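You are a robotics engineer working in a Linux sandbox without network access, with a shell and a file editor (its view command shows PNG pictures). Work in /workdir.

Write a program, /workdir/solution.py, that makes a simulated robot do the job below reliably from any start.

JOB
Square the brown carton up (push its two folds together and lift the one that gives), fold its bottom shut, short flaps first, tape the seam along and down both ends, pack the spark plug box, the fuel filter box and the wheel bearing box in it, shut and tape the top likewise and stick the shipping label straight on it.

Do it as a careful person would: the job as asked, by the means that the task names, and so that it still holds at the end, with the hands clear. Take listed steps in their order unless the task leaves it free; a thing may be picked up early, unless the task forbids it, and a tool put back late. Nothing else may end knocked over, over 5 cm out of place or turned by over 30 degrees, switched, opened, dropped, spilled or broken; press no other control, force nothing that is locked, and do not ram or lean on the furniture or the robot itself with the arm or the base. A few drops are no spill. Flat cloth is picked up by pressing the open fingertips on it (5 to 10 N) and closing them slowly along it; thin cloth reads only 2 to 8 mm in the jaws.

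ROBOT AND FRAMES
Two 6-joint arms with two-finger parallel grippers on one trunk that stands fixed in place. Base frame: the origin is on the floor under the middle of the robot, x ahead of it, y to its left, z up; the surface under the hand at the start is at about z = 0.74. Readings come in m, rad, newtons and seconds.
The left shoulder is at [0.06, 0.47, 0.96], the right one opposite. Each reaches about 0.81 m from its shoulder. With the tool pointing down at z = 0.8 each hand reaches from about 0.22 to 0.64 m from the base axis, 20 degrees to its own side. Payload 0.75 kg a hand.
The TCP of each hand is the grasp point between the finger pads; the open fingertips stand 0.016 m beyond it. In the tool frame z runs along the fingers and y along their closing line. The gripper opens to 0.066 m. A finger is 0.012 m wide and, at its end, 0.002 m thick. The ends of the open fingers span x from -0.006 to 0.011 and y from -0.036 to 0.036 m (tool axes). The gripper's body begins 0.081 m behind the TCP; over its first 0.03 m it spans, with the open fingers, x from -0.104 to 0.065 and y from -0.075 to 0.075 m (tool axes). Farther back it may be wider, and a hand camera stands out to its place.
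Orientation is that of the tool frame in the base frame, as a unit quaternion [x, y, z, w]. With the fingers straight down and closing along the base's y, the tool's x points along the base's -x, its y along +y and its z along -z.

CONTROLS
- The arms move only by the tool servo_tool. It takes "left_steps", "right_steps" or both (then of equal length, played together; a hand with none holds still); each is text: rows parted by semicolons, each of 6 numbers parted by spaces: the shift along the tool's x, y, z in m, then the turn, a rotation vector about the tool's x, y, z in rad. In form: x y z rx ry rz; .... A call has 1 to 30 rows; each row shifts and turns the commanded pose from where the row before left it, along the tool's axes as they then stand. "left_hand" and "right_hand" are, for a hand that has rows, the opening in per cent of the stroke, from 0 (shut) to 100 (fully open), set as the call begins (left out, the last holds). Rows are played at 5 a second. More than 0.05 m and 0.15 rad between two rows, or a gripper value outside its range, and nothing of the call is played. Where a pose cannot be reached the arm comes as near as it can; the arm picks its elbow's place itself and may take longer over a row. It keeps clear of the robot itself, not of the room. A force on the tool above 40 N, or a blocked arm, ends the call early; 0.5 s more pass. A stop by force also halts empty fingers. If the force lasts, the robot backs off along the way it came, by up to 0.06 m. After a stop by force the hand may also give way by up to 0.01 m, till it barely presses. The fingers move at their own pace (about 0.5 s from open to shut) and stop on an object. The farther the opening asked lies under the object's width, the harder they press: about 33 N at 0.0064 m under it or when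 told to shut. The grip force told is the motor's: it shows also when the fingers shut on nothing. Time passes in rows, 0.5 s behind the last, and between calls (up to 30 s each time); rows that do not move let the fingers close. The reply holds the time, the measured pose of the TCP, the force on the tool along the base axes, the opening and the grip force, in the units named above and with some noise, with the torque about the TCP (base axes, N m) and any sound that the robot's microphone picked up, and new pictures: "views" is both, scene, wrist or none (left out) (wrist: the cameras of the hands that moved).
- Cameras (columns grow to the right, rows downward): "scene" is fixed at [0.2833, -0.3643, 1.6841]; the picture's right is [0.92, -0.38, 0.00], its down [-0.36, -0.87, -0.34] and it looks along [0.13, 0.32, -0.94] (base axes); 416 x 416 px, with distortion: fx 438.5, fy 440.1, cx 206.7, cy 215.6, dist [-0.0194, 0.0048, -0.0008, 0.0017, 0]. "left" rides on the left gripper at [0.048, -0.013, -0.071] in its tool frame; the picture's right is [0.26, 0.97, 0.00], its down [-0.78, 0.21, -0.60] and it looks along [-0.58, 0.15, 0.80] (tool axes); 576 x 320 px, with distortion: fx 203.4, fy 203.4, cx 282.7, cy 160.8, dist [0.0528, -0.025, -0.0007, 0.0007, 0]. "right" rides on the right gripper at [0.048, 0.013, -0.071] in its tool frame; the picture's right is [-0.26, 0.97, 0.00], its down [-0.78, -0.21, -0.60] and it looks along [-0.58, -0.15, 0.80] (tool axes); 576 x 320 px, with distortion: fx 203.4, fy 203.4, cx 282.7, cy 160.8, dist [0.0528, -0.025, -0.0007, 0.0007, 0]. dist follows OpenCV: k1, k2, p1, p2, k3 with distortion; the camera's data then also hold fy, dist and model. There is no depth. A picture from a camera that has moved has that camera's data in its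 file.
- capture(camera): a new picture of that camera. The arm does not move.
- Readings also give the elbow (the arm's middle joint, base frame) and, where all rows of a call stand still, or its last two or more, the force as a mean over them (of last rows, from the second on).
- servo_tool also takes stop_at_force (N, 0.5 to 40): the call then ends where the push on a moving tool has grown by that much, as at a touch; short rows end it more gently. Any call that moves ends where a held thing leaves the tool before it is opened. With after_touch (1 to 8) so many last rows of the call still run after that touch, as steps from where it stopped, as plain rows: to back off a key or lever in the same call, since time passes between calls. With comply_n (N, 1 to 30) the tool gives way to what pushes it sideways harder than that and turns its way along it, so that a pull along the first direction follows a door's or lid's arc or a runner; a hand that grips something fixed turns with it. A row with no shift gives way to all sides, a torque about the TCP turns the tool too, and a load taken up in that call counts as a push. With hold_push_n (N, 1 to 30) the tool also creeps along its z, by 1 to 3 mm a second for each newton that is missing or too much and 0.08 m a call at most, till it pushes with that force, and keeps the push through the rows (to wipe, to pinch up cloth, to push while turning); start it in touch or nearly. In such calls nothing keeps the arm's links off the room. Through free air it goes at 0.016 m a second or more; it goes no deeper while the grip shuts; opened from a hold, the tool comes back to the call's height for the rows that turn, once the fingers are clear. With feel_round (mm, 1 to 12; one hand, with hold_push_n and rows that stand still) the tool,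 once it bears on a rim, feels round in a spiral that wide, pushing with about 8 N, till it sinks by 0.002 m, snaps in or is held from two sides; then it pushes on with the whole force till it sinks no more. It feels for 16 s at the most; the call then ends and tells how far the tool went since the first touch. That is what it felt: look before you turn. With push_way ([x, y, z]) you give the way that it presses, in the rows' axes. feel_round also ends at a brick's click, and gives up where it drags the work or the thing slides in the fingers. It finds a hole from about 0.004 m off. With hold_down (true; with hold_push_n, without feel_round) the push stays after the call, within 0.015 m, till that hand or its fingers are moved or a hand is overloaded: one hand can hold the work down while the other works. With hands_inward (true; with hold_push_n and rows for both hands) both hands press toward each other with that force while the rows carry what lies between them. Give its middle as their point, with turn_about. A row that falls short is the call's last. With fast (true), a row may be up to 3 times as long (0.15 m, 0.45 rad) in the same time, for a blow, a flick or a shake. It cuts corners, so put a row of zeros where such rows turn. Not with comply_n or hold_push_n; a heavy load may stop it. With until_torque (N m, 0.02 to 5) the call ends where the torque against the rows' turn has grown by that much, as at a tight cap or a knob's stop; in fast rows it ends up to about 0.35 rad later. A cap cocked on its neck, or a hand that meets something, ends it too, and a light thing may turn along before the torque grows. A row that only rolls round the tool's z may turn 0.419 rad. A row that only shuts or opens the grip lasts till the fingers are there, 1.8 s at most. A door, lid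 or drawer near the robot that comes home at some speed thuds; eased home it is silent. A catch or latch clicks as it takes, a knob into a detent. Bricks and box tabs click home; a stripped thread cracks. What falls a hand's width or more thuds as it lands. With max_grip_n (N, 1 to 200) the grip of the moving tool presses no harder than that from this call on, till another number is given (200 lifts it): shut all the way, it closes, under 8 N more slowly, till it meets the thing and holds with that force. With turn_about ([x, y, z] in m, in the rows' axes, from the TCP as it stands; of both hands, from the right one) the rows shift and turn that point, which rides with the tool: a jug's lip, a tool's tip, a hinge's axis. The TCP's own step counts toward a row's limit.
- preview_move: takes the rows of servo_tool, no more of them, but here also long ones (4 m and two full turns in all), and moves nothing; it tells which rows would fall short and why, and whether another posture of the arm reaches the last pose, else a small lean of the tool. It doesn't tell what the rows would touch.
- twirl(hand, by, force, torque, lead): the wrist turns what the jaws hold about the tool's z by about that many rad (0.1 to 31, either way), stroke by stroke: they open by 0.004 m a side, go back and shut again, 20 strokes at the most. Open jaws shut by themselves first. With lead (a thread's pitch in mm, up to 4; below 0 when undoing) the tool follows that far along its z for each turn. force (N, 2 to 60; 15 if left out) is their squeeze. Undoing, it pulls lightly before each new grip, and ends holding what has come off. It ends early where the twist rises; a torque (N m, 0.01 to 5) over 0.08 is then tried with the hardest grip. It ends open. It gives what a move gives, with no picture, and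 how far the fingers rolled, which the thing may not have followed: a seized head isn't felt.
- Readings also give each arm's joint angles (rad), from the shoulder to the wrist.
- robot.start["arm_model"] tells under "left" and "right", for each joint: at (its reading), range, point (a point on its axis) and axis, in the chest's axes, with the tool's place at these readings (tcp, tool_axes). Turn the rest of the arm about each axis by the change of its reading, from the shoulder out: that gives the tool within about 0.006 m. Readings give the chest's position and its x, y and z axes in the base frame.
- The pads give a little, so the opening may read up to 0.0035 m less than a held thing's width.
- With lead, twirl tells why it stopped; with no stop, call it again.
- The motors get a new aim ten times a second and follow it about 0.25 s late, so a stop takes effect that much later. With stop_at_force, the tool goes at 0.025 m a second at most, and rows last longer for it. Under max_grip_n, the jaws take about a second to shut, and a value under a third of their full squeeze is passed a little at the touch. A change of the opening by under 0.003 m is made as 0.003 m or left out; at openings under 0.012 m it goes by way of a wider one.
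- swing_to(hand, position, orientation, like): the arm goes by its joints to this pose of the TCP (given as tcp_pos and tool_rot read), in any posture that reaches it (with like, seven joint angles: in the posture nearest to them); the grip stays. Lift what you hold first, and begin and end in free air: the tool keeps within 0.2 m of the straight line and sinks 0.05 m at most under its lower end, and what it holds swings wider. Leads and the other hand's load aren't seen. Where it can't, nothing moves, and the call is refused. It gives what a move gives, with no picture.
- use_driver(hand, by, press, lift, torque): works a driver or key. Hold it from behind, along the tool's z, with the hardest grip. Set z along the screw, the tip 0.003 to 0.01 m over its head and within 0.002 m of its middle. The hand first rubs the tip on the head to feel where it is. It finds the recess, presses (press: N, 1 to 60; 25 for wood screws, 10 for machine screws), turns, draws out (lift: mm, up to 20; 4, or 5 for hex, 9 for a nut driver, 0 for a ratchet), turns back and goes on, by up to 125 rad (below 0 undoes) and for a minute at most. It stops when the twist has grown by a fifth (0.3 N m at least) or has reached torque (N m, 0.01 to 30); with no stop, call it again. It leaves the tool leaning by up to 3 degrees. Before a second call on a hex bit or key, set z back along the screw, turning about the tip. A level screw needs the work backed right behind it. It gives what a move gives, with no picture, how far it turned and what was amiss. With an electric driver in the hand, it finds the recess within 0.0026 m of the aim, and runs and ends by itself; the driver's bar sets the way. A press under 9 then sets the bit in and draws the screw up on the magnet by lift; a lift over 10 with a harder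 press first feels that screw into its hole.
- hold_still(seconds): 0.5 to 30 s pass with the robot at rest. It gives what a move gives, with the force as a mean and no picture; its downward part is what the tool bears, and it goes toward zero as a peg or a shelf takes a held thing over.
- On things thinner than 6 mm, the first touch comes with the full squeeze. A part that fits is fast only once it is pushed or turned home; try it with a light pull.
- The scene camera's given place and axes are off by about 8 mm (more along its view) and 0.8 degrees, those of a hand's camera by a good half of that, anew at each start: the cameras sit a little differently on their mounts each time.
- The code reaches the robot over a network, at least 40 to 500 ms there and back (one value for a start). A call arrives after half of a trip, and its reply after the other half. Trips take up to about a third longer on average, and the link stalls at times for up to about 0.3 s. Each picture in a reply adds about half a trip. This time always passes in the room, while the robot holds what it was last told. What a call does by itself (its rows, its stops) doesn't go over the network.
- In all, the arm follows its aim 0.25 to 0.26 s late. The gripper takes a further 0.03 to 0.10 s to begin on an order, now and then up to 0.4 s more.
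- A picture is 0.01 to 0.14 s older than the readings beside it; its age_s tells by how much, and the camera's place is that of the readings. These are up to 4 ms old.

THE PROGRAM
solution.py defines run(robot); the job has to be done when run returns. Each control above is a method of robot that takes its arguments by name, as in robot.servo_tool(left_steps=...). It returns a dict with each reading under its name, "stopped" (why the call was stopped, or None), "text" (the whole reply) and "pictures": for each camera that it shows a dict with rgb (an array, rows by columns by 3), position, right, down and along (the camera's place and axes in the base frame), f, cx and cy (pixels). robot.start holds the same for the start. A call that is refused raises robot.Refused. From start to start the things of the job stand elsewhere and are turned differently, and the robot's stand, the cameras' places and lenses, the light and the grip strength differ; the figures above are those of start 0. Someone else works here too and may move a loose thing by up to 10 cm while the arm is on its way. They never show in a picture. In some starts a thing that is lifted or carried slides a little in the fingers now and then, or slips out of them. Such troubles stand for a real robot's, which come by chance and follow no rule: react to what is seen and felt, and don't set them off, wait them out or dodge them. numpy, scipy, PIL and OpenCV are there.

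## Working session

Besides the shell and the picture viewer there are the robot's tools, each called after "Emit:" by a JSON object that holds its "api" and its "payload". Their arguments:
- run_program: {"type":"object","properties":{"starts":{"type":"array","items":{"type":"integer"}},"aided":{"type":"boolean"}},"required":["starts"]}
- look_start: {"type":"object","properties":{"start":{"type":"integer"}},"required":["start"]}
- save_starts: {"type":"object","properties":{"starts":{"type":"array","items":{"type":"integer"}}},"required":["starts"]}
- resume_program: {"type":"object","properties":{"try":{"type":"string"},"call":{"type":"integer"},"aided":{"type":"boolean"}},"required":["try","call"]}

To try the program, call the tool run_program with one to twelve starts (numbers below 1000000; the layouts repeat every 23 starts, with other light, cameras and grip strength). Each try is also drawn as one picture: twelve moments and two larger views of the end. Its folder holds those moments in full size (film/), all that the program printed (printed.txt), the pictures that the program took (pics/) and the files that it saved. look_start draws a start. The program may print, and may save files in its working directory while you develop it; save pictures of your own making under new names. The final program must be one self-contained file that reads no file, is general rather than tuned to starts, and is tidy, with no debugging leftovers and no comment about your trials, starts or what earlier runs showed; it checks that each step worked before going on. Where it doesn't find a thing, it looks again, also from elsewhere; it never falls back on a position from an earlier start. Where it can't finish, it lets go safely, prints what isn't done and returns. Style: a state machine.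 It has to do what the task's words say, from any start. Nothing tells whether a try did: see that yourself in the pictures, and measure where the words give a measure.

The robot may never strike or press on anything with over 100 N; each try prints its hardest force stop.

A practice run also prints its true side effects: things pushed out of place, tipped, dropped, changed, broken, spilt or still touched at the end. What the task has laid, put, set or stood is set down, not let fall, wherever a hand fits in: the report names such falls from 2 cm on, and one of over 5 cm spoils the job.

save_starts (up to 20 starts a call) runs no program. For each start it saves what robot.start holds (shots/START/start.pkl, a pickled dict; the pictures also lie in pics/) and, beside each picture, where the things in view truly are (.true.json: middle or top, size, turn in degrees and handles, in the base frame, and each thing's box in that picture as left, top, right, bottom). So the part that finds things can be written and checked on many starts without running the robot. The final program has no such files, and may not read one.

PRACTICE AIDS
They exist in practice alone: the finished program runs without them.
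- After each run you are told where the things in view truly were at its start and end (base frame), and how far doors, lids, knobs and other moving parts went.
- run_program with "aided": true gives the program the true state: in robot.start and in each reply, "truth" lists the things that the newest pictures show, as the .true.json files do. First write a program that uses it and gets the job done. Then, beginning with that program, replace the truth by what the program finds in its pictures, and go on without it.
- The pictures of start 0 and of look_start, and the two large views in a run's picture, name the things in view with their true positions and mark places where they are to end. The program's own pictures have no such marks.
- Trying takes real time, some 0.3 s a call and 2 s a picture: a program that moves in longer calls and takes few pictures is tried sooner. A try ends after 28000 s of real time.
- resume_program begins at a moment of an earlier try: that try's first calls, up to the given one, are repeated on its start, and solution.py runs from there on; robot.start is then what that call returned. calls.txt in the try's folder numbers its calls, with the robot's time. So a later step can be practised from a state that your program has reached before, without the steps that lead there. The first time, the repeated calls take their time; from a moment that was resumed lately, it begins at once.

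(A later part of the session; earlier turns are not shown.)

```bash
cd /workdir; ls; wc -l src/*; ls runs | tail -12
```

```text
dev
kin0.py
pics
runs
shots
solution.py
src
start0
tab.py
v
   523 src/p1_core.py
   230 src/p2_survey.py
   193 src/p3_sight.py
    88 src/p4_things.py
   186 src/p5_cell.py
   151 src/p6_grips.py
   328 src/p7_carton.py
   370 src/p8_job.py
    86 src/p9_machine.py
  2155 total
108_start31
108_start34
108_start36
108_start38
108_start39
109_start24
110_start47
110_start53
110_start57
110_start59
110_start64
110_start65
```

```bash
cd /workdir; cat src/p1_core.py src/p2_survey.py src/p3_sight.py
```

```text
import itertools
import math
from collections import Counter
from contextlib import suppress
from functools import cached_property, lru_cache

import cv2
import numpy as np
from scipy.interpolate import make_interp_spline
from scipy.spatial.distance import cdist
from scipy.spatial.transform import Rotation

DEG = math.pi / 180
X, Y, Z = np.eye(3)
DOWN = np.diag([-1.0, 1.0, -1.0])
TABLE = 0.74
BOARD_TOP = TABLE + 0.006
TIP = 0.016                      # fingertips beyond the TCP
STROKE = 0.066
UNCLEAR, MAT, TAN, RED, GREEN, BLUE, ORANGE, WHITE = range(8)      # colours; MAT is that of the table


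class Trouble(Exception):
    """A step did not work out."""


class Lost(Trouble):
    """What the fingers held has left them."""


# ---------------------------------------------------------------- geometry

def vec(*a):
    return np.array(a, float)


def unit(v):
    v = np.asarray(v, float)
    return v / np.linalg.norm(v)


def wrap(a, period=2 * math.pi):
    return (a + period / 2) % period - period / 2


def turn(v):
    """Rotation matrix of a rotation vector."""
    return cv2.Rodrigues(np.asarray(v, float).copy())[0]


def rotvec(R):
    return Rotation.from_matrix(R).as_rotvec()


def rx(a):
    c, s = math.cos(a), math.sin(a)
    return np.array([[1, 0, 0], [0, c, -s], [0, s, c]])


def ry(a):
    c, s = math.cos(a), math.sin(a)
    return np.array([[c, 0, s], [0, 1, 0], [-s, 0, c]])


def rz(a):
    c, s = math.cos(a), math.sin(a)
    return np.array([[c, -s, 0], [s, c, 0], [0, 0, 1]])


def aim(z, x):
    """Rotation whose z is given and whose x lies as near to the given one as it can."""
    z = unit(z)
    x = unit(x - z * (z @ x))
    return np.column_stack([x, np.cross(z, x), z])


class Pose:
    def __init__(self, p=(0, 0, 0), R=None):
        self.p = np.array(p, float)
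        self.R = np.eye(3) if R is None else np.array(R, float)

    def __matmul__(self, other):
        if isinstance(other, Pose):
            return Pose(self.p + self.R @ other.p, self.R @ other.R)
        return np.asarray(other, float) @ self.R.T + self.p

    def inv(self):
        return Pose(-self.R.T @ self.p, self.R.T)

    def shifted(self, d):
        return Pose(self.p + d, self.R)

    def back(self, d):
        return self.shifted(-d * self.R[:, 2])

    def toward(self, other, t):
        return Pose(self.p + t * (other.p - self.p), self.R @ turn(t * rotvec(self.R.T @ other.R)))

    def gap(self, other):
        return np.linalg.norm(other.p - self.p), np.linalg.norm(rotvec(self.R.T @ other.R))

    @property
    def yaw(self):
        return math.atan2(self.R[1, 0], self.R[0, 0])


def nudge(v):
    return Pose(v[:3], turn(v[3:6]))


def flat(x, y, yaw, z=0.0):
    return Pose((x, y, z), rz(yaw))


def tip_at(p, R):
    """Pose of the TCP that puts the middle of the fingertips at p."""
    return Pose(p, R).back(TIP)


def lattice(low, high, step=0.02):
    axes = [np.linspace(a, b, math.ceil((b - a) / step) + 1) for a, b in zip(low, high)]
    return np.stack(np.meshgrid(*axes, indexing="ij"), -1).reshape(-1, 3)


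def finger_points(width):
    """Points on the edges of both fingers, in the tool frame."""
    return np.array([(x, side * (width / 2 + y), TIP - 0.071 * t)
                     for t in np.linspace(0, 1, 8) for side in (1, -1)
                     for x in (-0.002 - 0.022 * t, 0.010 + 0.02 * t) for y in (0, 0.002 + 0.025 * t)])


HAND_BODY = np.vstack([lattice((-0.03, -0.075, -0.105), (0.03, 0.075, -0.075)),
                       lattice((0.04, -0.027, -0.09), (0.064, 0.027, -0.066)),
                       lattice((-0.11, -0.022, -0.14), (-0.06, 0.022, -0.09)),
                       lattice((-0.033, -0.033, -0.23), (0.033, 0.033, -0.105), 0.033)])


# ---------------------------------------------------------------- arms

class Arm:
    """Kinematics of one arm, with the errors that the survey finds in its readings."""

    LIMITS = np.array([[-3.054, 3.054], [-1.815, 1.2217], [0.45, 3.106],
                       [-3.054, 3.054], [-1.83, 2.199], [-3.054, 3.054]])
    UPPER, FORE, HAND = vec(0.0596, 0, 0.3), 0.3, 0.1998
    SOFTNESS = vec(0.38, 0.205, 0.17, 0.68, 0.3, 3.5) * DEG        # per N m
    push = np.zeros(3)                                             # force that is to be exerted ...
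    probe = TIP * Z                                                # ... by this point of the tool frame
    load = (0.0, np.zeros(3))                                      # mass and centre of what the hand carries

    def __init__(self, name):
        self.name = name
        self.side = 1 if name == "left" else -1
        self.shoulder = vec(0.06, 0.47 * self.side, 0.96)
        self.errors = np.zeros(18)        # joint zeros, place of the base, seat of the camera
        self.q = self.goal = self.sent = None
        self.width = STROKE
        self.drift = np.zeros(6)          # what the model of sag and friction misses
        self.slack = np.zeros(6)          # side of its friction that each joint rests on
        self.seat = None                  # pose of the hand's camera in the tool frame
        self.held = None                  # the thing in the fingers

    def chain(self, q):
        """Nominal tool pose, and a point and the direction of each joint's axis."""
        s = -self.side
        R0 = rz(s * q[0])
        R1 = R0 @ ry(q[1])
        R2 = R1 @ ry(q[2])
        R3 = R2 @ rz(s * q[3])
        R4 = R3 @ ry(q[4])
        elbow = self.shoulder + R1 @ self.UPPER
        wrist = elbow + R2[:, 2] * self.FORE
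        tool = Pose(wrist + R4[:, 2] * self.HAND, R4 @ rz(s * q[5]))
        points = np.array([self.shoulder, self.shoulder, elbow, wrist, wrist, wrist])
        axes = np.array([s * Z, R0[:, 1], R0[:, 1], s * R2[:, 2], R3[:, 1], s * R4[:, 2]])
        return tool, points, axes

    def base(self, errors):
        R = turn(errors[9:12])
        return Pose(self.shoulder + errors[6:9] - R @ self.shoulder, R)

    def fk(self, q, errors=None):
        errors = self.errors if errors is None else errors
        return self.base(errors) @ self.chain(q + errors[:6])[0]

    @property
    def wrist(self):
        """The way that the wrist is bent: 1 or -1."""
        return 1 if self.goal is None or self.goal[4] > 0 else -1

    def ik(self, pose, wrist=None):
        """Joint readings that put the tool at the pose, or None."""
        q = self.solve(self.base(self.errors).inv() @ pose, wrist or self.wrist)
        return None if q is None else q - self.errors[:6]

    def solve(self, pose, wrist):
        s = -self.side
        w = pose.p - pose.R[:, 2] * self.HAND - self.shoulder
        upper, crook = np.linalg.norm(self.UPPER), math.atan2(self.UPPER[0], self.UPPER[2])
        c = (w @ w - upper ** 2 - self.FORE ** 2) / (2 * upper * self.FORE)
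        if abs(c) > 1:
            return None
        bend, swing = math.acos(c), math.atan2(w[1], w[0])
        lean = (math.atan2(math.hypot(w[0], w[1]), w[2]) - crook
                - math.atan2(self.FORE * math.sin(bend), upper + self.FORE * c))
        M = (rz(swing) @ ry(lean + bend + crook)).T @ pose.R
        return vec(s * swing, lean, bend + crook, s * math.atan2(wrist * M[1, 2], wrist * M[0, 2]),
                   wrist * math.acos(min(1.0, max(-1.0, M[2, 2]))), s * math.atan2(wrist * M[2, 1], -wrist * M[2, 0]))

    def room(self, pose, wrist=None):
        """Angle left before the nearest joint stop or a straight wrist; below 0 if the pose is out of reach."""
        q = self.ik(pose, wrist)
        if q is None:
            return -1.0
        return min(abs(q[4]) - 0.12, *(q - self.LIMITS[:, 0]), *(self.LIMITS[:, 1] - q))

    def posture(self, pose, wrist):
        if self.room(pose, wrist) < 0:
            raise Trouble(f"the {self.name} arm cannot reach {pose.p.round(3)}")
        return self.ik(pose, wrist)

    def bulk(self, q, width=None):
        """Points on the hand and its load, then on the axis of the forearm, with the radius at each."""
        tool, joints, _ = self.chain(q + self.errors[:6])
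        hand = np.vstack([HAND_BODY, finger_points(self.width if width is None else width)]
                         + ([self.held.hold @ self.held.cloud] if self.held else []))
        points = self.base(self.errors) @ np.vstack([tool @ hand, np.linspace(joints[2], joints[3], 10)])
        return points, np.r_[np.zeros(len(hand)), 0.062, 0.058, 0.045, np.full(7, 0.035)]

    def give(self, q):
        """Sag and friction band of each joint, in rad."""
        tool, points, axes = self.chain(q)
        elbow, wrist = points[2], points[3]
        load = np.zeros(6)
        for mass, centre, borne in ((0.8, 0.3 * self.shoulder + 0.7 * elbow, 2),
                                    (0.73, 0.38 * elbow + 0.62 * wrist, 3),
                                    (0.72, wrist + tool.R @ vec(-0.01, 0, 0.069), 6)):
            moments = np.cross(centre - points[:borne], -9.81 * mass * Z)
            load[:borne] += (moments * axes[:borne]).sum(1)
        sag = vec(0, 0.205, 0.103, 0.8, 0.7, 0) * DEG * load
        for point, force in ((self.probe, self.push), (self.load[1], 9.81 * self.load[0] * Z)):
            moments = -(np.cross(tool @ point - points, force) * axes).sum(1)
            sag, load = sag + self.SOFTNESS * moments, load + moments
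        return sag, vec(0.18, 0.68 + 0.07 * abs(load[1]) + 0.05 * max(0, load[1] - 8), 0.5, 0.17, 0.3, 0.27) * DEG

    def command(self, q):
        """Nominal pose to ask for, so that the joints come to rest at q."""
        self.slack = np.clip(self.slack + (q - self.goal) / (0.25 * DEG), -1, 1)
        self.goal = q
        sag, band = self.give(q)
        return self.chain(q - sag + band * self.slack + self.drift)[0]

    @property
    def pose(self):
        return self.fk(self.q)

    @property
    def target(self):
        return self.fk(self.goal)

    @property
    def miss(self):
        return self.pose.gap(self.target)[0]


# ---------------------------------------------------------------- cameras

class View:
    """One picture with the pose of its camera."""

    def __init__(self, picture, arm=None, cast=(0, 0, 0)):
        self.rgb = np.asarray(picture["rgb"])
        self.cast = cast                  # of brightness, red against green and green against blue, as logarithms
        self.focal = vec(picture["f"], picture.get("fy", picture["f"]))
        self.centre = vec(picture["cx"], picture["cy"])
        self.dist = np.asarray(picture.get("dist", np.zeros(5)), float)
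        u, _, v = np.linalg.svd(np.column_stack([picture[k] for k in ("right", "down", "along")]))
        self.told = self.pose = Pose(picture["position"], u @ v)
        self.arm = arm
        if arm is not None:
            self.q, self.width = arm.q.copy(), arm.width
            self.seat = arm.seat = arm.chain(self.q)[0].inv() @ self.told

    def placed(self, errors):
        if self.arm is None:
            return self.told @ nudge(errors)
        return self.arm.fk(self.q, errors) @ self.seat @ nudge(errors[12:])

    def project(self, points):
        """Pixels of the points; those behind or far beside the camera land outside the picture."""
        local = (np.asarray(points, float).reshape(-1, 3) - self.pose.p) @ self.pose.R
        x, y = (local[:, :2] / np.maximum(local[:, 2:], 1e-4)).T
        r2 = np.minimum(x * x + y * y, 3.0)
        k1, k2, p1, p2, k3 = self.dist
        gain = 1 + r2 * (k1 + r2 * (k2 + r2 * k3))
        uv = np.column_stack([x * gain + 2 * p1 * x * y + p2 * (r2 + 2 * x * x),
                              y * gain + 2 * p2 * x * y + p1 * (r2 + 2 * y * y)])
        uv[local[:, 2] < 0.005] = -1e4
        return np.clip(uv * self.focal + self.centre, -1e4, 1e4)

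    def sights(self, uv):
        """Unit rays through the pixels, in the camera's frame."""
        K = np.array([[self.focal[0], 0, self.centre[0]], [0, self.focal[1], self.centre[1]], [0, 0, 1]])
        n = cv2.undistortPoints(np.asarray(uv, float).reshape(-1, 1, 2), K, self.dist).reshape(-1, 2)
        rays = np.column_stack([n, np.ones(len(n))])
        return rays / np.linalg.norm(rays, axis=1, keepdims=True)

    def on_level(self, uv, z):
        rays = self.sights(uv) @ self.pose.R.T
        return self.pose.p + rays * ((z - self.pose.p[2]) / rays[:, 2:])

    def shows(self, uv, margin=3):
        return ((uv > margin) & (uv < vec(*self.rgb.shape[1::-1]) - margin)).all(-1)

    @cached_property
    def smooth(self):
        return cv2.GaussianBlur(self.rgb.astype(np.float32), (0, 0), 1.0) + 4

    @property
    def tints(self):
        """Logarithms of the brightness and of the ratios of red to green and of green to blue."""
        r, g, b = np.moveaxis(np.log(self.smooth), 2, 0)
        return np.stack([g, r - g, g - b], -1) - np.float32(self.cast)

    @cached_property
    def colours(self):
        light, rg, gb = np.moveaxis(self.tints, 2, 0)
        tests = {RED: (rg > 0.45) & (rg > gb + 0.25), ORANGE: (rg > 0.15) & (gb > 0.75),
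                 GREEN: (rg < -0.33) & (gb > 0.15), BLUE: (rg < -0.15) & (gb < -0.25),
                 TAN: (rg > 0.03) & (gb > 0.15), MAT: (rg < -0.075) & (abs(gb - 0.09) < 0.17) & (light > 3.8),
                 WHITE: (abs(rg) < 0.09) & (abs(gb) < 0.14) & (light > 4.85)}
        return (np.select(list(tests.values()), list(tests)) * (light > 3.4)).astype(np.uint8)

    @cached_property
    def slopes(self):
        """Slopes of the three colour channels, along the rows and down the columns."""
        return [cv2.Sobel(np.log(self.smooth + 30), cv2.CV_32F, i, 1 - i) / 8 for i in (1, 0)]


def pick(image, uv, how=cv2.INTER_LINEAR):
    """What the image holds at the pixels, which come as rows of pixels."""
    uv = uv.astype(np.float32)
    return cv2.remap(image, uv[..., 0], uv[..., 1], how)


# ---------------------------------------------------------------- motion

class Body:
    """Moves the arms along paths of true tool poses and takes pictures."""

    ROW = 0.2

    def __init__(self, robot):
        self.robot = robot
        self.left, self.right = Arm("left"), Arm("right")
        self.arms = {"left": self.left, "right": self.right}
        self.scene_errors = np.zeros(6)
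        self.casts = {camera: np.zeros(3) for camera in ("scene", "left", "right")}
        self.heard = []
        self.read(robot.start)
        for arm in self.arms.values():
            self.reset(arm)

    def read(self, reply):
        for line in reply.get("text", "").splitlines():
            if line.startswith("heard:"):
                self.heard += [sound.strip() for sound in line[6:].split(",")]
        for name, arm in self.arms.items():
            if name + "_tcp_pos" not in reply:
                continue
            arm.width = float(reply[name + "_grip_width"])
            arm.force = np.array(reply[name + "_ft_force"], float)
            arm.q = np.delete(np.array(reply[name + "_joint angles"], float), 2)
        return reply

    def call(self, control, **arguments):
        try:
            return self.read(getattr(self.robot, control)(**arguments))
< truncated lines 379-650 >
        score, *slab.place = max(found)
        if score < 0.5:
            raise Trouble("the flat carton and the two boards were not all seen")
        local = flat(*slab.place).inv() @ np.stack([plan.x, plan.y, 0 * plan.x], -1)
        taken = (abs(local[..., :2]) < vec(*slab.size) / 2).all(-1)
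        bare[taken], wood[taken] = 0.5, 0.0


def outlines(slabs, places, eye):
    return [np.vstack(part) for part in zip(*(s.sides(p, eye) for s, p in zip(slabs, places)))]


def side_planes(start, end, eye):
    normals = np.cross(start - eye, end - eye)
    return normals / np.linalg.norm(normals, axis=1, keepdims=True)


def match_sides(pose, rays, inward, sides, gate):
    """For each edge ray the side that it belongs to, or -1."""
    start, end, outward = sides
    planes = side_planes(start, end, pose.p)
    planes *= -np.sign((planes * outward).sum(1))[:, None]
    rays = rays @ pose.R.T
    hits = pose.p + rays * ((BOARD_TOP - pose.p[2]) / np.minimum(rays[:, 2:], -1e-3))
    along = ((hits[:, None] - start) * (end - start)).sum(2) / ((end - start) ** 2).sum(1)
    facing = (planes @ pose.R)[:, :2]
    facing /= np.linalg.norm(facing, axis=1, keepdims=True)
    miss = abs(rays @ planes.T)
    miss[(abs(along - 0.5) > 0.5 + 0.3 * gate / np.linalg.norm(end - start, axis=1))
         | (inward @ facing.T < 0.9)] = np.inf
    return np.where(miss.min(1) < gate, miss.argmin(1), -1)


def calibrate(body, views, slabs):
    """Fits the errors of both arms and all cameras, and the slabs' places, to the edges in the views."""
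    arm_spread = np.r_[0.02, 0.01, 0.012, 0.05, 0.04, 0.025, [0.005] * 3, 0.006, 0.01, 0.002, [0.005] * 3, [0.006] * 3]
    spread = np.r_[arm_spread, arm_spread, 0.005, 0.005, 0.012, [0.009] * 3, [1.0] * 3 * len(slabs)]
    spans = {body.left: slice(0, 18), body.right: slice(18, 36), None: slice(36, 42)}
    prior = np.r_[np.zeros(42), np.ravel([s.place for s in slabs])]
    edges = [tan_edges(v) for v in views]

    def misses(x, view, rays, which):
        pose = view.placed(x[spans[view.arm]])
        start, end, _ = outlines(slabs, x[42:].reshape(-1, 3), view.told.p)
        return ((rays @ pose.R.T) * side_planes(start, end, pose.p)[which]).sum(1) * view.focal[0]

    x = prior.copy()
    for gate in (30, 24, 18, 13, 9, 6, 4, 3, 2.5, 2.5):
        H, g = np.diag(spread ** -2), (x - prior) / spread ** 2
        shares = []
        for view, (rays, inward) in zip(views, edges):
            view.pose = view.placed(x[spans[view.arm]])
            sides = outlines(slabs, x[42:].reshape(-1, 3), view.pose.p)
            which = match_sides(view.pose, rays, inward, sides, gate / view.focal[0])
            shares.append(((which >= 0).sum(), len(which)))
            rays, which = rays[which >= 0], which[which >= 0]
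            r = misses(x, view, rays, which)
            columns = np.r_[np.arange(42)[spans[view.arm]], 42:len(x)]
            J = np.column_stack([misses(x + 1e-5 * np.eye(len(x))[c], view, rays, which) - r for c in columns]) / 1e-5
            weight = 0.15 / (1 + (3 * r / gate) ** 2) / (gate / 2.5) ** 2
            H[np.ix_(columns, columns)] += J.T @ (J * weight[:, None])
            g[columns] += J.T @ (weight * r)
        x -= np.linalg.solve(H, g)
    for arm in body.arms.values():
        arm.errors = x[spans[arm]].copy()
    body.scene_errors = x[36:42].copy()
    for view in views:
        view.pose = view.placed(x[spans[view.arm]])
    for slab, place in zip(slabs, x[42:].reshape(-1, 3)):
        slab.place = place
    return np.array(shares)


def make_slabs():
    return [flat_carton(), board((0.35, 0.16), (0.48, 0.35)), board((0.35, 0.22), (0.45, -0.32))]


REST = vec(-0.25, -0.55, 2.1, 0.0, 1.45, -0.25)
SURVEY = np.array([[-0.1, -0.62, 2.72, 0.88, 0.62, -2.67], [0.47, 0.66, 1.12, -0.36, 1.72, -2.66],
                   [0.8, 0.15, 1.86, -0.09, 1.02, -2.01], [1.45, -0.12, 2.28, -1.48, 1.39, -1.31],
                   [0.53, 0.13, 2.0, -0.58, 0.57, -0.91], [0.7, -0.14, 2.55, 1.94, 0.48, -0.6],
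                   [0.56, 0.3, 1.58, 0.39, 1.71, -0.1], [0.95, -0.11, 2.12, 0.13, 0.63, 0.89],
                   [0.18, 0.18, 1.89, 1.17, 1.17, 1.93], [0.54, 0.56, 1.17, 0.04, 1.48, 2.02]])


def survey(body):
    """Looks at the table from many sides, calibrates, and returns the slabs and the views."""
    arms = (body.left, body.right)
    for arm in arms:
        body.swing(arm, REST)
    views = [body.look("scene")]
    for q in SURVEY:
        body.sweep({arm: q for arm in arms})
        body.pause(0.5)
        views += [body.look(arm.name) for arm in arms]
    body.sweep({arm: REST for arm in arms})
    for arm in (None, *arms):
        balance([view for view in views if view.arm is arm])
    slabs = make_slabs()
    for _ in range(2):
        guess_slabs(views, slabs)
        shares = calibrate(body, views, slabs)
    return slabs, views, shares


# ---------------------------------------------------------------- models of things, and finding them in pictures

@lru_cache
def prism(sides):
    """Normals of the faces of a unit prism about z, and its edges: both ends and both faces."""
    angles = np.arange(sides) * 2 * math.pi / sides
    normals = np.vstack([[rz(a) @ X for a in angles], Z, -Z])
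    corners = [rz(a) @ vec(1, math.tan(math.pi / sides), 0) for a in angles]
    edges = [edge for i, c in enumerate(corners) for edge in (
        (c - Z, c + Z, i, (i + 1) % sides), (corners[i - 1] + Z, c + Z, i, sides), (corners[i - 1] - Z, c - Z, i, sides + 1))]
    return (normals, *(np.array(column) for column in zip(*edges)))


class Solid:
    """A box, or a cylinder about its z, and the colours that it shows, the main one first."""

    def __init__(self, frame, half, colours=(), sides=4):
        self.frame, self.half, self.colours, self.sides = frame, np.asarray(half, float), colours, sides

    def placed(self, pose):
        return Solid(pose @ self.frame, self.half, self.colours, self.sides)

    def distance(self, points):
        local = abs(self.frame.inv() @ points)
        if self.sides > 4:
            local[..., 0], local[..., 1] = np.hypot(local[..., 0], local[..., 1]), 0
        out = local - self.half
        return np.linalg.norm(np.maximum(out, 0), axis=-1) + np.minimum(out.max(-1), 0)

    def points(self, step):
        """Points all over the solid."""
        half = self.half * (0.7, 0.7, 1) if self.sides > 4 else self.half
        return self.frame @ lattice(-half, half, step)

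    def hides(self, eye, points):
        normals = prism(self.sides)[0]
        start, end = ((self.frame.inv() @ p) / self.half @ normals.T for p in (eye, points))
        with np.errstate(divide="ignore", invalid="ignore"):
            reach = (1 - start) / (end - start)
        enters, leaves = np.where(end < start, reach, 0).max(1), np.where(end >= start, reach, 1).min(1)
        return (leaves - np.maximum(enters, 0)) * np.linalg.norm(points - eye, axis=1) > 0.0015

    def contour(self, eye, step):
        """Points of the outline as seen from the eye, and the way it runs there, in the solid's frame."""
        normals, start, end, first, second = prism(self.sides)
        facing = normals @ ((self.frame.inv() @ eye) / self.half) > 1
        rim = facing[first] != facing[second]
        start, run = start[rim] * self.half, (end - start)[rim] * self.half
        length = np.linalg.norm(run, axis=1)
        counts = np.round(length / step).astype(int)
        which = np.repeat(np.arange(len(run)), counts)
        shares = (np.arange(len(which)) - (counts.cumsum() - counts)[which] + 0.5) / counts[which]
        return start[which] + run[which] * shares[:, None], (run / length[:, None])[which]


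class Thing:
    """Something on the table or in a hand: solids in a frame that may be found anew."""

    spread = (0.02, 0.02, 0, 0, 0, 0.1)       # how far it may be off along and about each axis, then in its shape

    def __init__(self, name, parts, pose=None, step=0.005):
        self.name, self.fixed, self.pose, self.step = name, parts, pose or Pose(), step
        self.shape = np.zeros(0)
        self.hold = None                      # its pose in the frame of the tool that carries it

    def parts(self, shape):
        return self.fixed

    def moved(self, change, frame):
        """Pose and shape after a shift and turn in the frame and a change of the shape."""
        return frame @ nudge(change) @ frame.inv() @ self.pose, self.shape + change[6:]

    def built(self, pose, shape):
        return [part.placed(pose) for part in self.parts(shape)]

    @property
    def solids(self):
        return self.built(self.pose, self.shape)

    @property
    def middle(self):
        return np.mean([solid.frame.p for solid in self.solids], axis=0)

    @cached_property
    def cloud(self):
        return np.vstack([part.points(0.025) for part in self.parts(self.shape)])


class Outline:
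    """Points on the visible outlines of solids in one view, with the edges that lie near each."""

    def __init__(self, view, solids, screens, step, reach, only=None):
        eye = view.pose.p
        chosen = [i for i, solid in enumerate(solids) if solid.colours and only in (None, i)]
        rims = [solids[i].contour(eye, step) for i in chosen]
        self.view, self.owner = view, np.repeat(chosen, [len(rim[0]) for rim in rims])
        self.local, runs = (np.vstack(part) for part in zip(*rims))
        points = self.points(solids)
        uv = view.project(points)
        along = view.project(self.points(solids, 0.001 * runs)) - uv
        seen = view.shows(uv) & (np.linalg.norm(along, axis=1) > 0.1)
        for solid in solids + screens:
            seen[seen] = ~solid.hides(eye, points[seen])
        inward = view.project(self.points(solids, -0.01 * self.local))[seen] - uv[seen]
        self.owner, self.local, self.uv, along = self.owner[seen], self.local[seen], uv[seen], along[seen]
        along /= np.linalg.norm(along, axis=1, keepdims=True)
        self.out = along[:, ::-1] * (1, -1)
        self.out *= -np.sign((self.out * inward).sum(1))[:, None]
        self.places = self.weights = np.zeros((0, 1))
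        self.clear = np.zeros(0, bool)
        if seen.any():
            self.search(solids, along, reach)

    def points(self, solids, shift=0.0):
        turns, places = (np.array([getattr(s.frame, part) for s in solids])[self.owner] for part in "Rp")
        return np.einsum("nij,nj->ni", turns, self.local + shift) + places

    def search(self, solids, along, reach):
        steps = np.arange(-reach - 3, reach + 4)
        line = self.uv[:, None] + self.out[:, None] * steps[:, None]
        slopes = np.stack([pick(image, line) for image in self.view.slopes], -1)
        across, lengthwise = (np.linalg.norm(np.einsum("nscd,nd->nsc", slopes, way), axis=2) for way in (self.out, along))
        before, peak, after = across[:, 2:-4], across[:, 3:-3], across[:, 4:-2]
        colours = pick(self.view.colours, line, cv2.INTER_NEAREST)
        own = np.array([np.isin(np.arange(8), solid.colours) for solid in solids])[self.owner[:, None], colours]
        strength = np.clip((peak - 2 * lengthwise[:, 3:-3] - 0.01) / 0.05, 0, 1) * (peak > before) * (peak >= after)
        self.weights = (strength * own[:, :-6] * np.where(own[:, 6:], 0.5, 1.0)
                        * np.where(colours[:, 6:] == UNCLEAR, 0.3, 1.0))
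        self.places = steps[3:-3] + 0.5 * (before - after) / np.minimum(before - 2 * peak + after, -1e-9) * (strength > 0)
        self.clear = (colours[:, [reach, reach + 6]] != UNCLEAR).all(1)

    def pull(self, blur):
        """How surely each point has an edge within about so many pixels, and how far out that lies."""
        odds = self.weights * np.exp(-0.5 * (self.places / blur) ** 2)
        total = odds.sum(1)
        return total / (total + 0.2), (odds * self.places).sum(1) / (total + 1e-9)


def refine(thing, views, screens, spread, frame, blur=6.0):
    """Fits a thing's outline to the edges in the views; spread tells how far each figure may be off in the frame.

    Returns the share of the outline that has an edge, and the number of its points in clear view.
    """
    spread = np.r_[spread, np.zeros(6 + len(thing.shape) - len(spread))]
    free, change = np.nonzero(spread)[0], np.zeros(len(spread))
    for blur in np.geomspace(max(blur, 1000 * thing.step), 1.2, 11):
        solids = thing.built(*thing.moved(change, frame))
        varied = [thing.built(*thing.moved(change + 1e-4 * np.eye(len(spread))[i], frame)) for i in free]
        H, g = np.diag(spread[free] ** -2.0), -change[free] / spread[free] ** 2
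        found = count = 0
        for view in views:
            line = Outline(view, solids, screens, thing.step, math.ceil(2.5 * blur))
            if not len(line.uv):
                continue
            sure, offset = line.pull(blur)
            J = np.column_stack([((view.project(line.points(s)) - line.uv) * line.out).sum(1) for s in varied]) / 1e-4
            H += J.T @ (J * sure[:, None]) * 0.1 / blur
            g += J.T @ (sure * offset) * 0.1 / blur
            found, count = found + (sure[line.clear] > 0.4).sum(), count + line.clear.sum()
        change[free] += np.linalg.solve(H, g) * (1.5 if blur > 2 else 1.0)
    thing.pose, thing.shape = thing.moved(change, frame)
    return found / max(count, 1), count


def votes(solids, views, step, poses, against=1.0):
    """For each pose, how well the colours in the views agree with the solids standing there: -1 to 1."""
    turns, places = np.array([pose.R for pose in poses]), np.array([pose.p for pose in poses])
    total, count = np.zeros(len(poses)), 0
    for solid in solids:
        if not solid.colours:
            continue
        worth = np.float32([0, -1, -1, -0.3, -0.3, -0.3, -0.3, -0.3]) * against
        worth[list(solid.colours[1:])], worth[solid.colours[0]] = 0, 1
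        inner = Solid(solid.frame, np.maximum(solid.half - 0.003, 0), sides=solid.sides).points(step)
        points = np.einsum("pij,nj->pni", turns, inner) + places[:, None]
        for view in views:
            total += worth[pick(view.colours, view.project(points).reshape(len(poses), -1, 2), cv2.INTER_NEAREST)].sum(1)
            count += len(inner)
    return total / count


def seek(thing, views, reach, swing):
    """Puts a thing where its colours are, within a reach and a turn about the upright from where it was."""
    rng = np.random.default_rng(0)
    parts, span = thing.parts(thing.shape), vec(reach, reach, swing)
    trials = rng.uniform(-span, span, (2500, 3))
    for against, blur in ((0, 0.15), (0.3, 0.08), (1, 0.04), (1, 0.02), (1, 0.0)):
        poses = [Pose(thing.pose.p + (x, y, 0), rz(yaw) @ thing.pose.R) for x, y, yaw in trials]
        best = np.argsort(-votes(parts, views, 5 * thing.step, poses, against))[:15]
        trials = np.vstack([trials[best], np.repeat(trials[best], 25, 0) + rng.normal(0, blur * span, (375, 3))])
    thing.pose = poses[best[0]]
```

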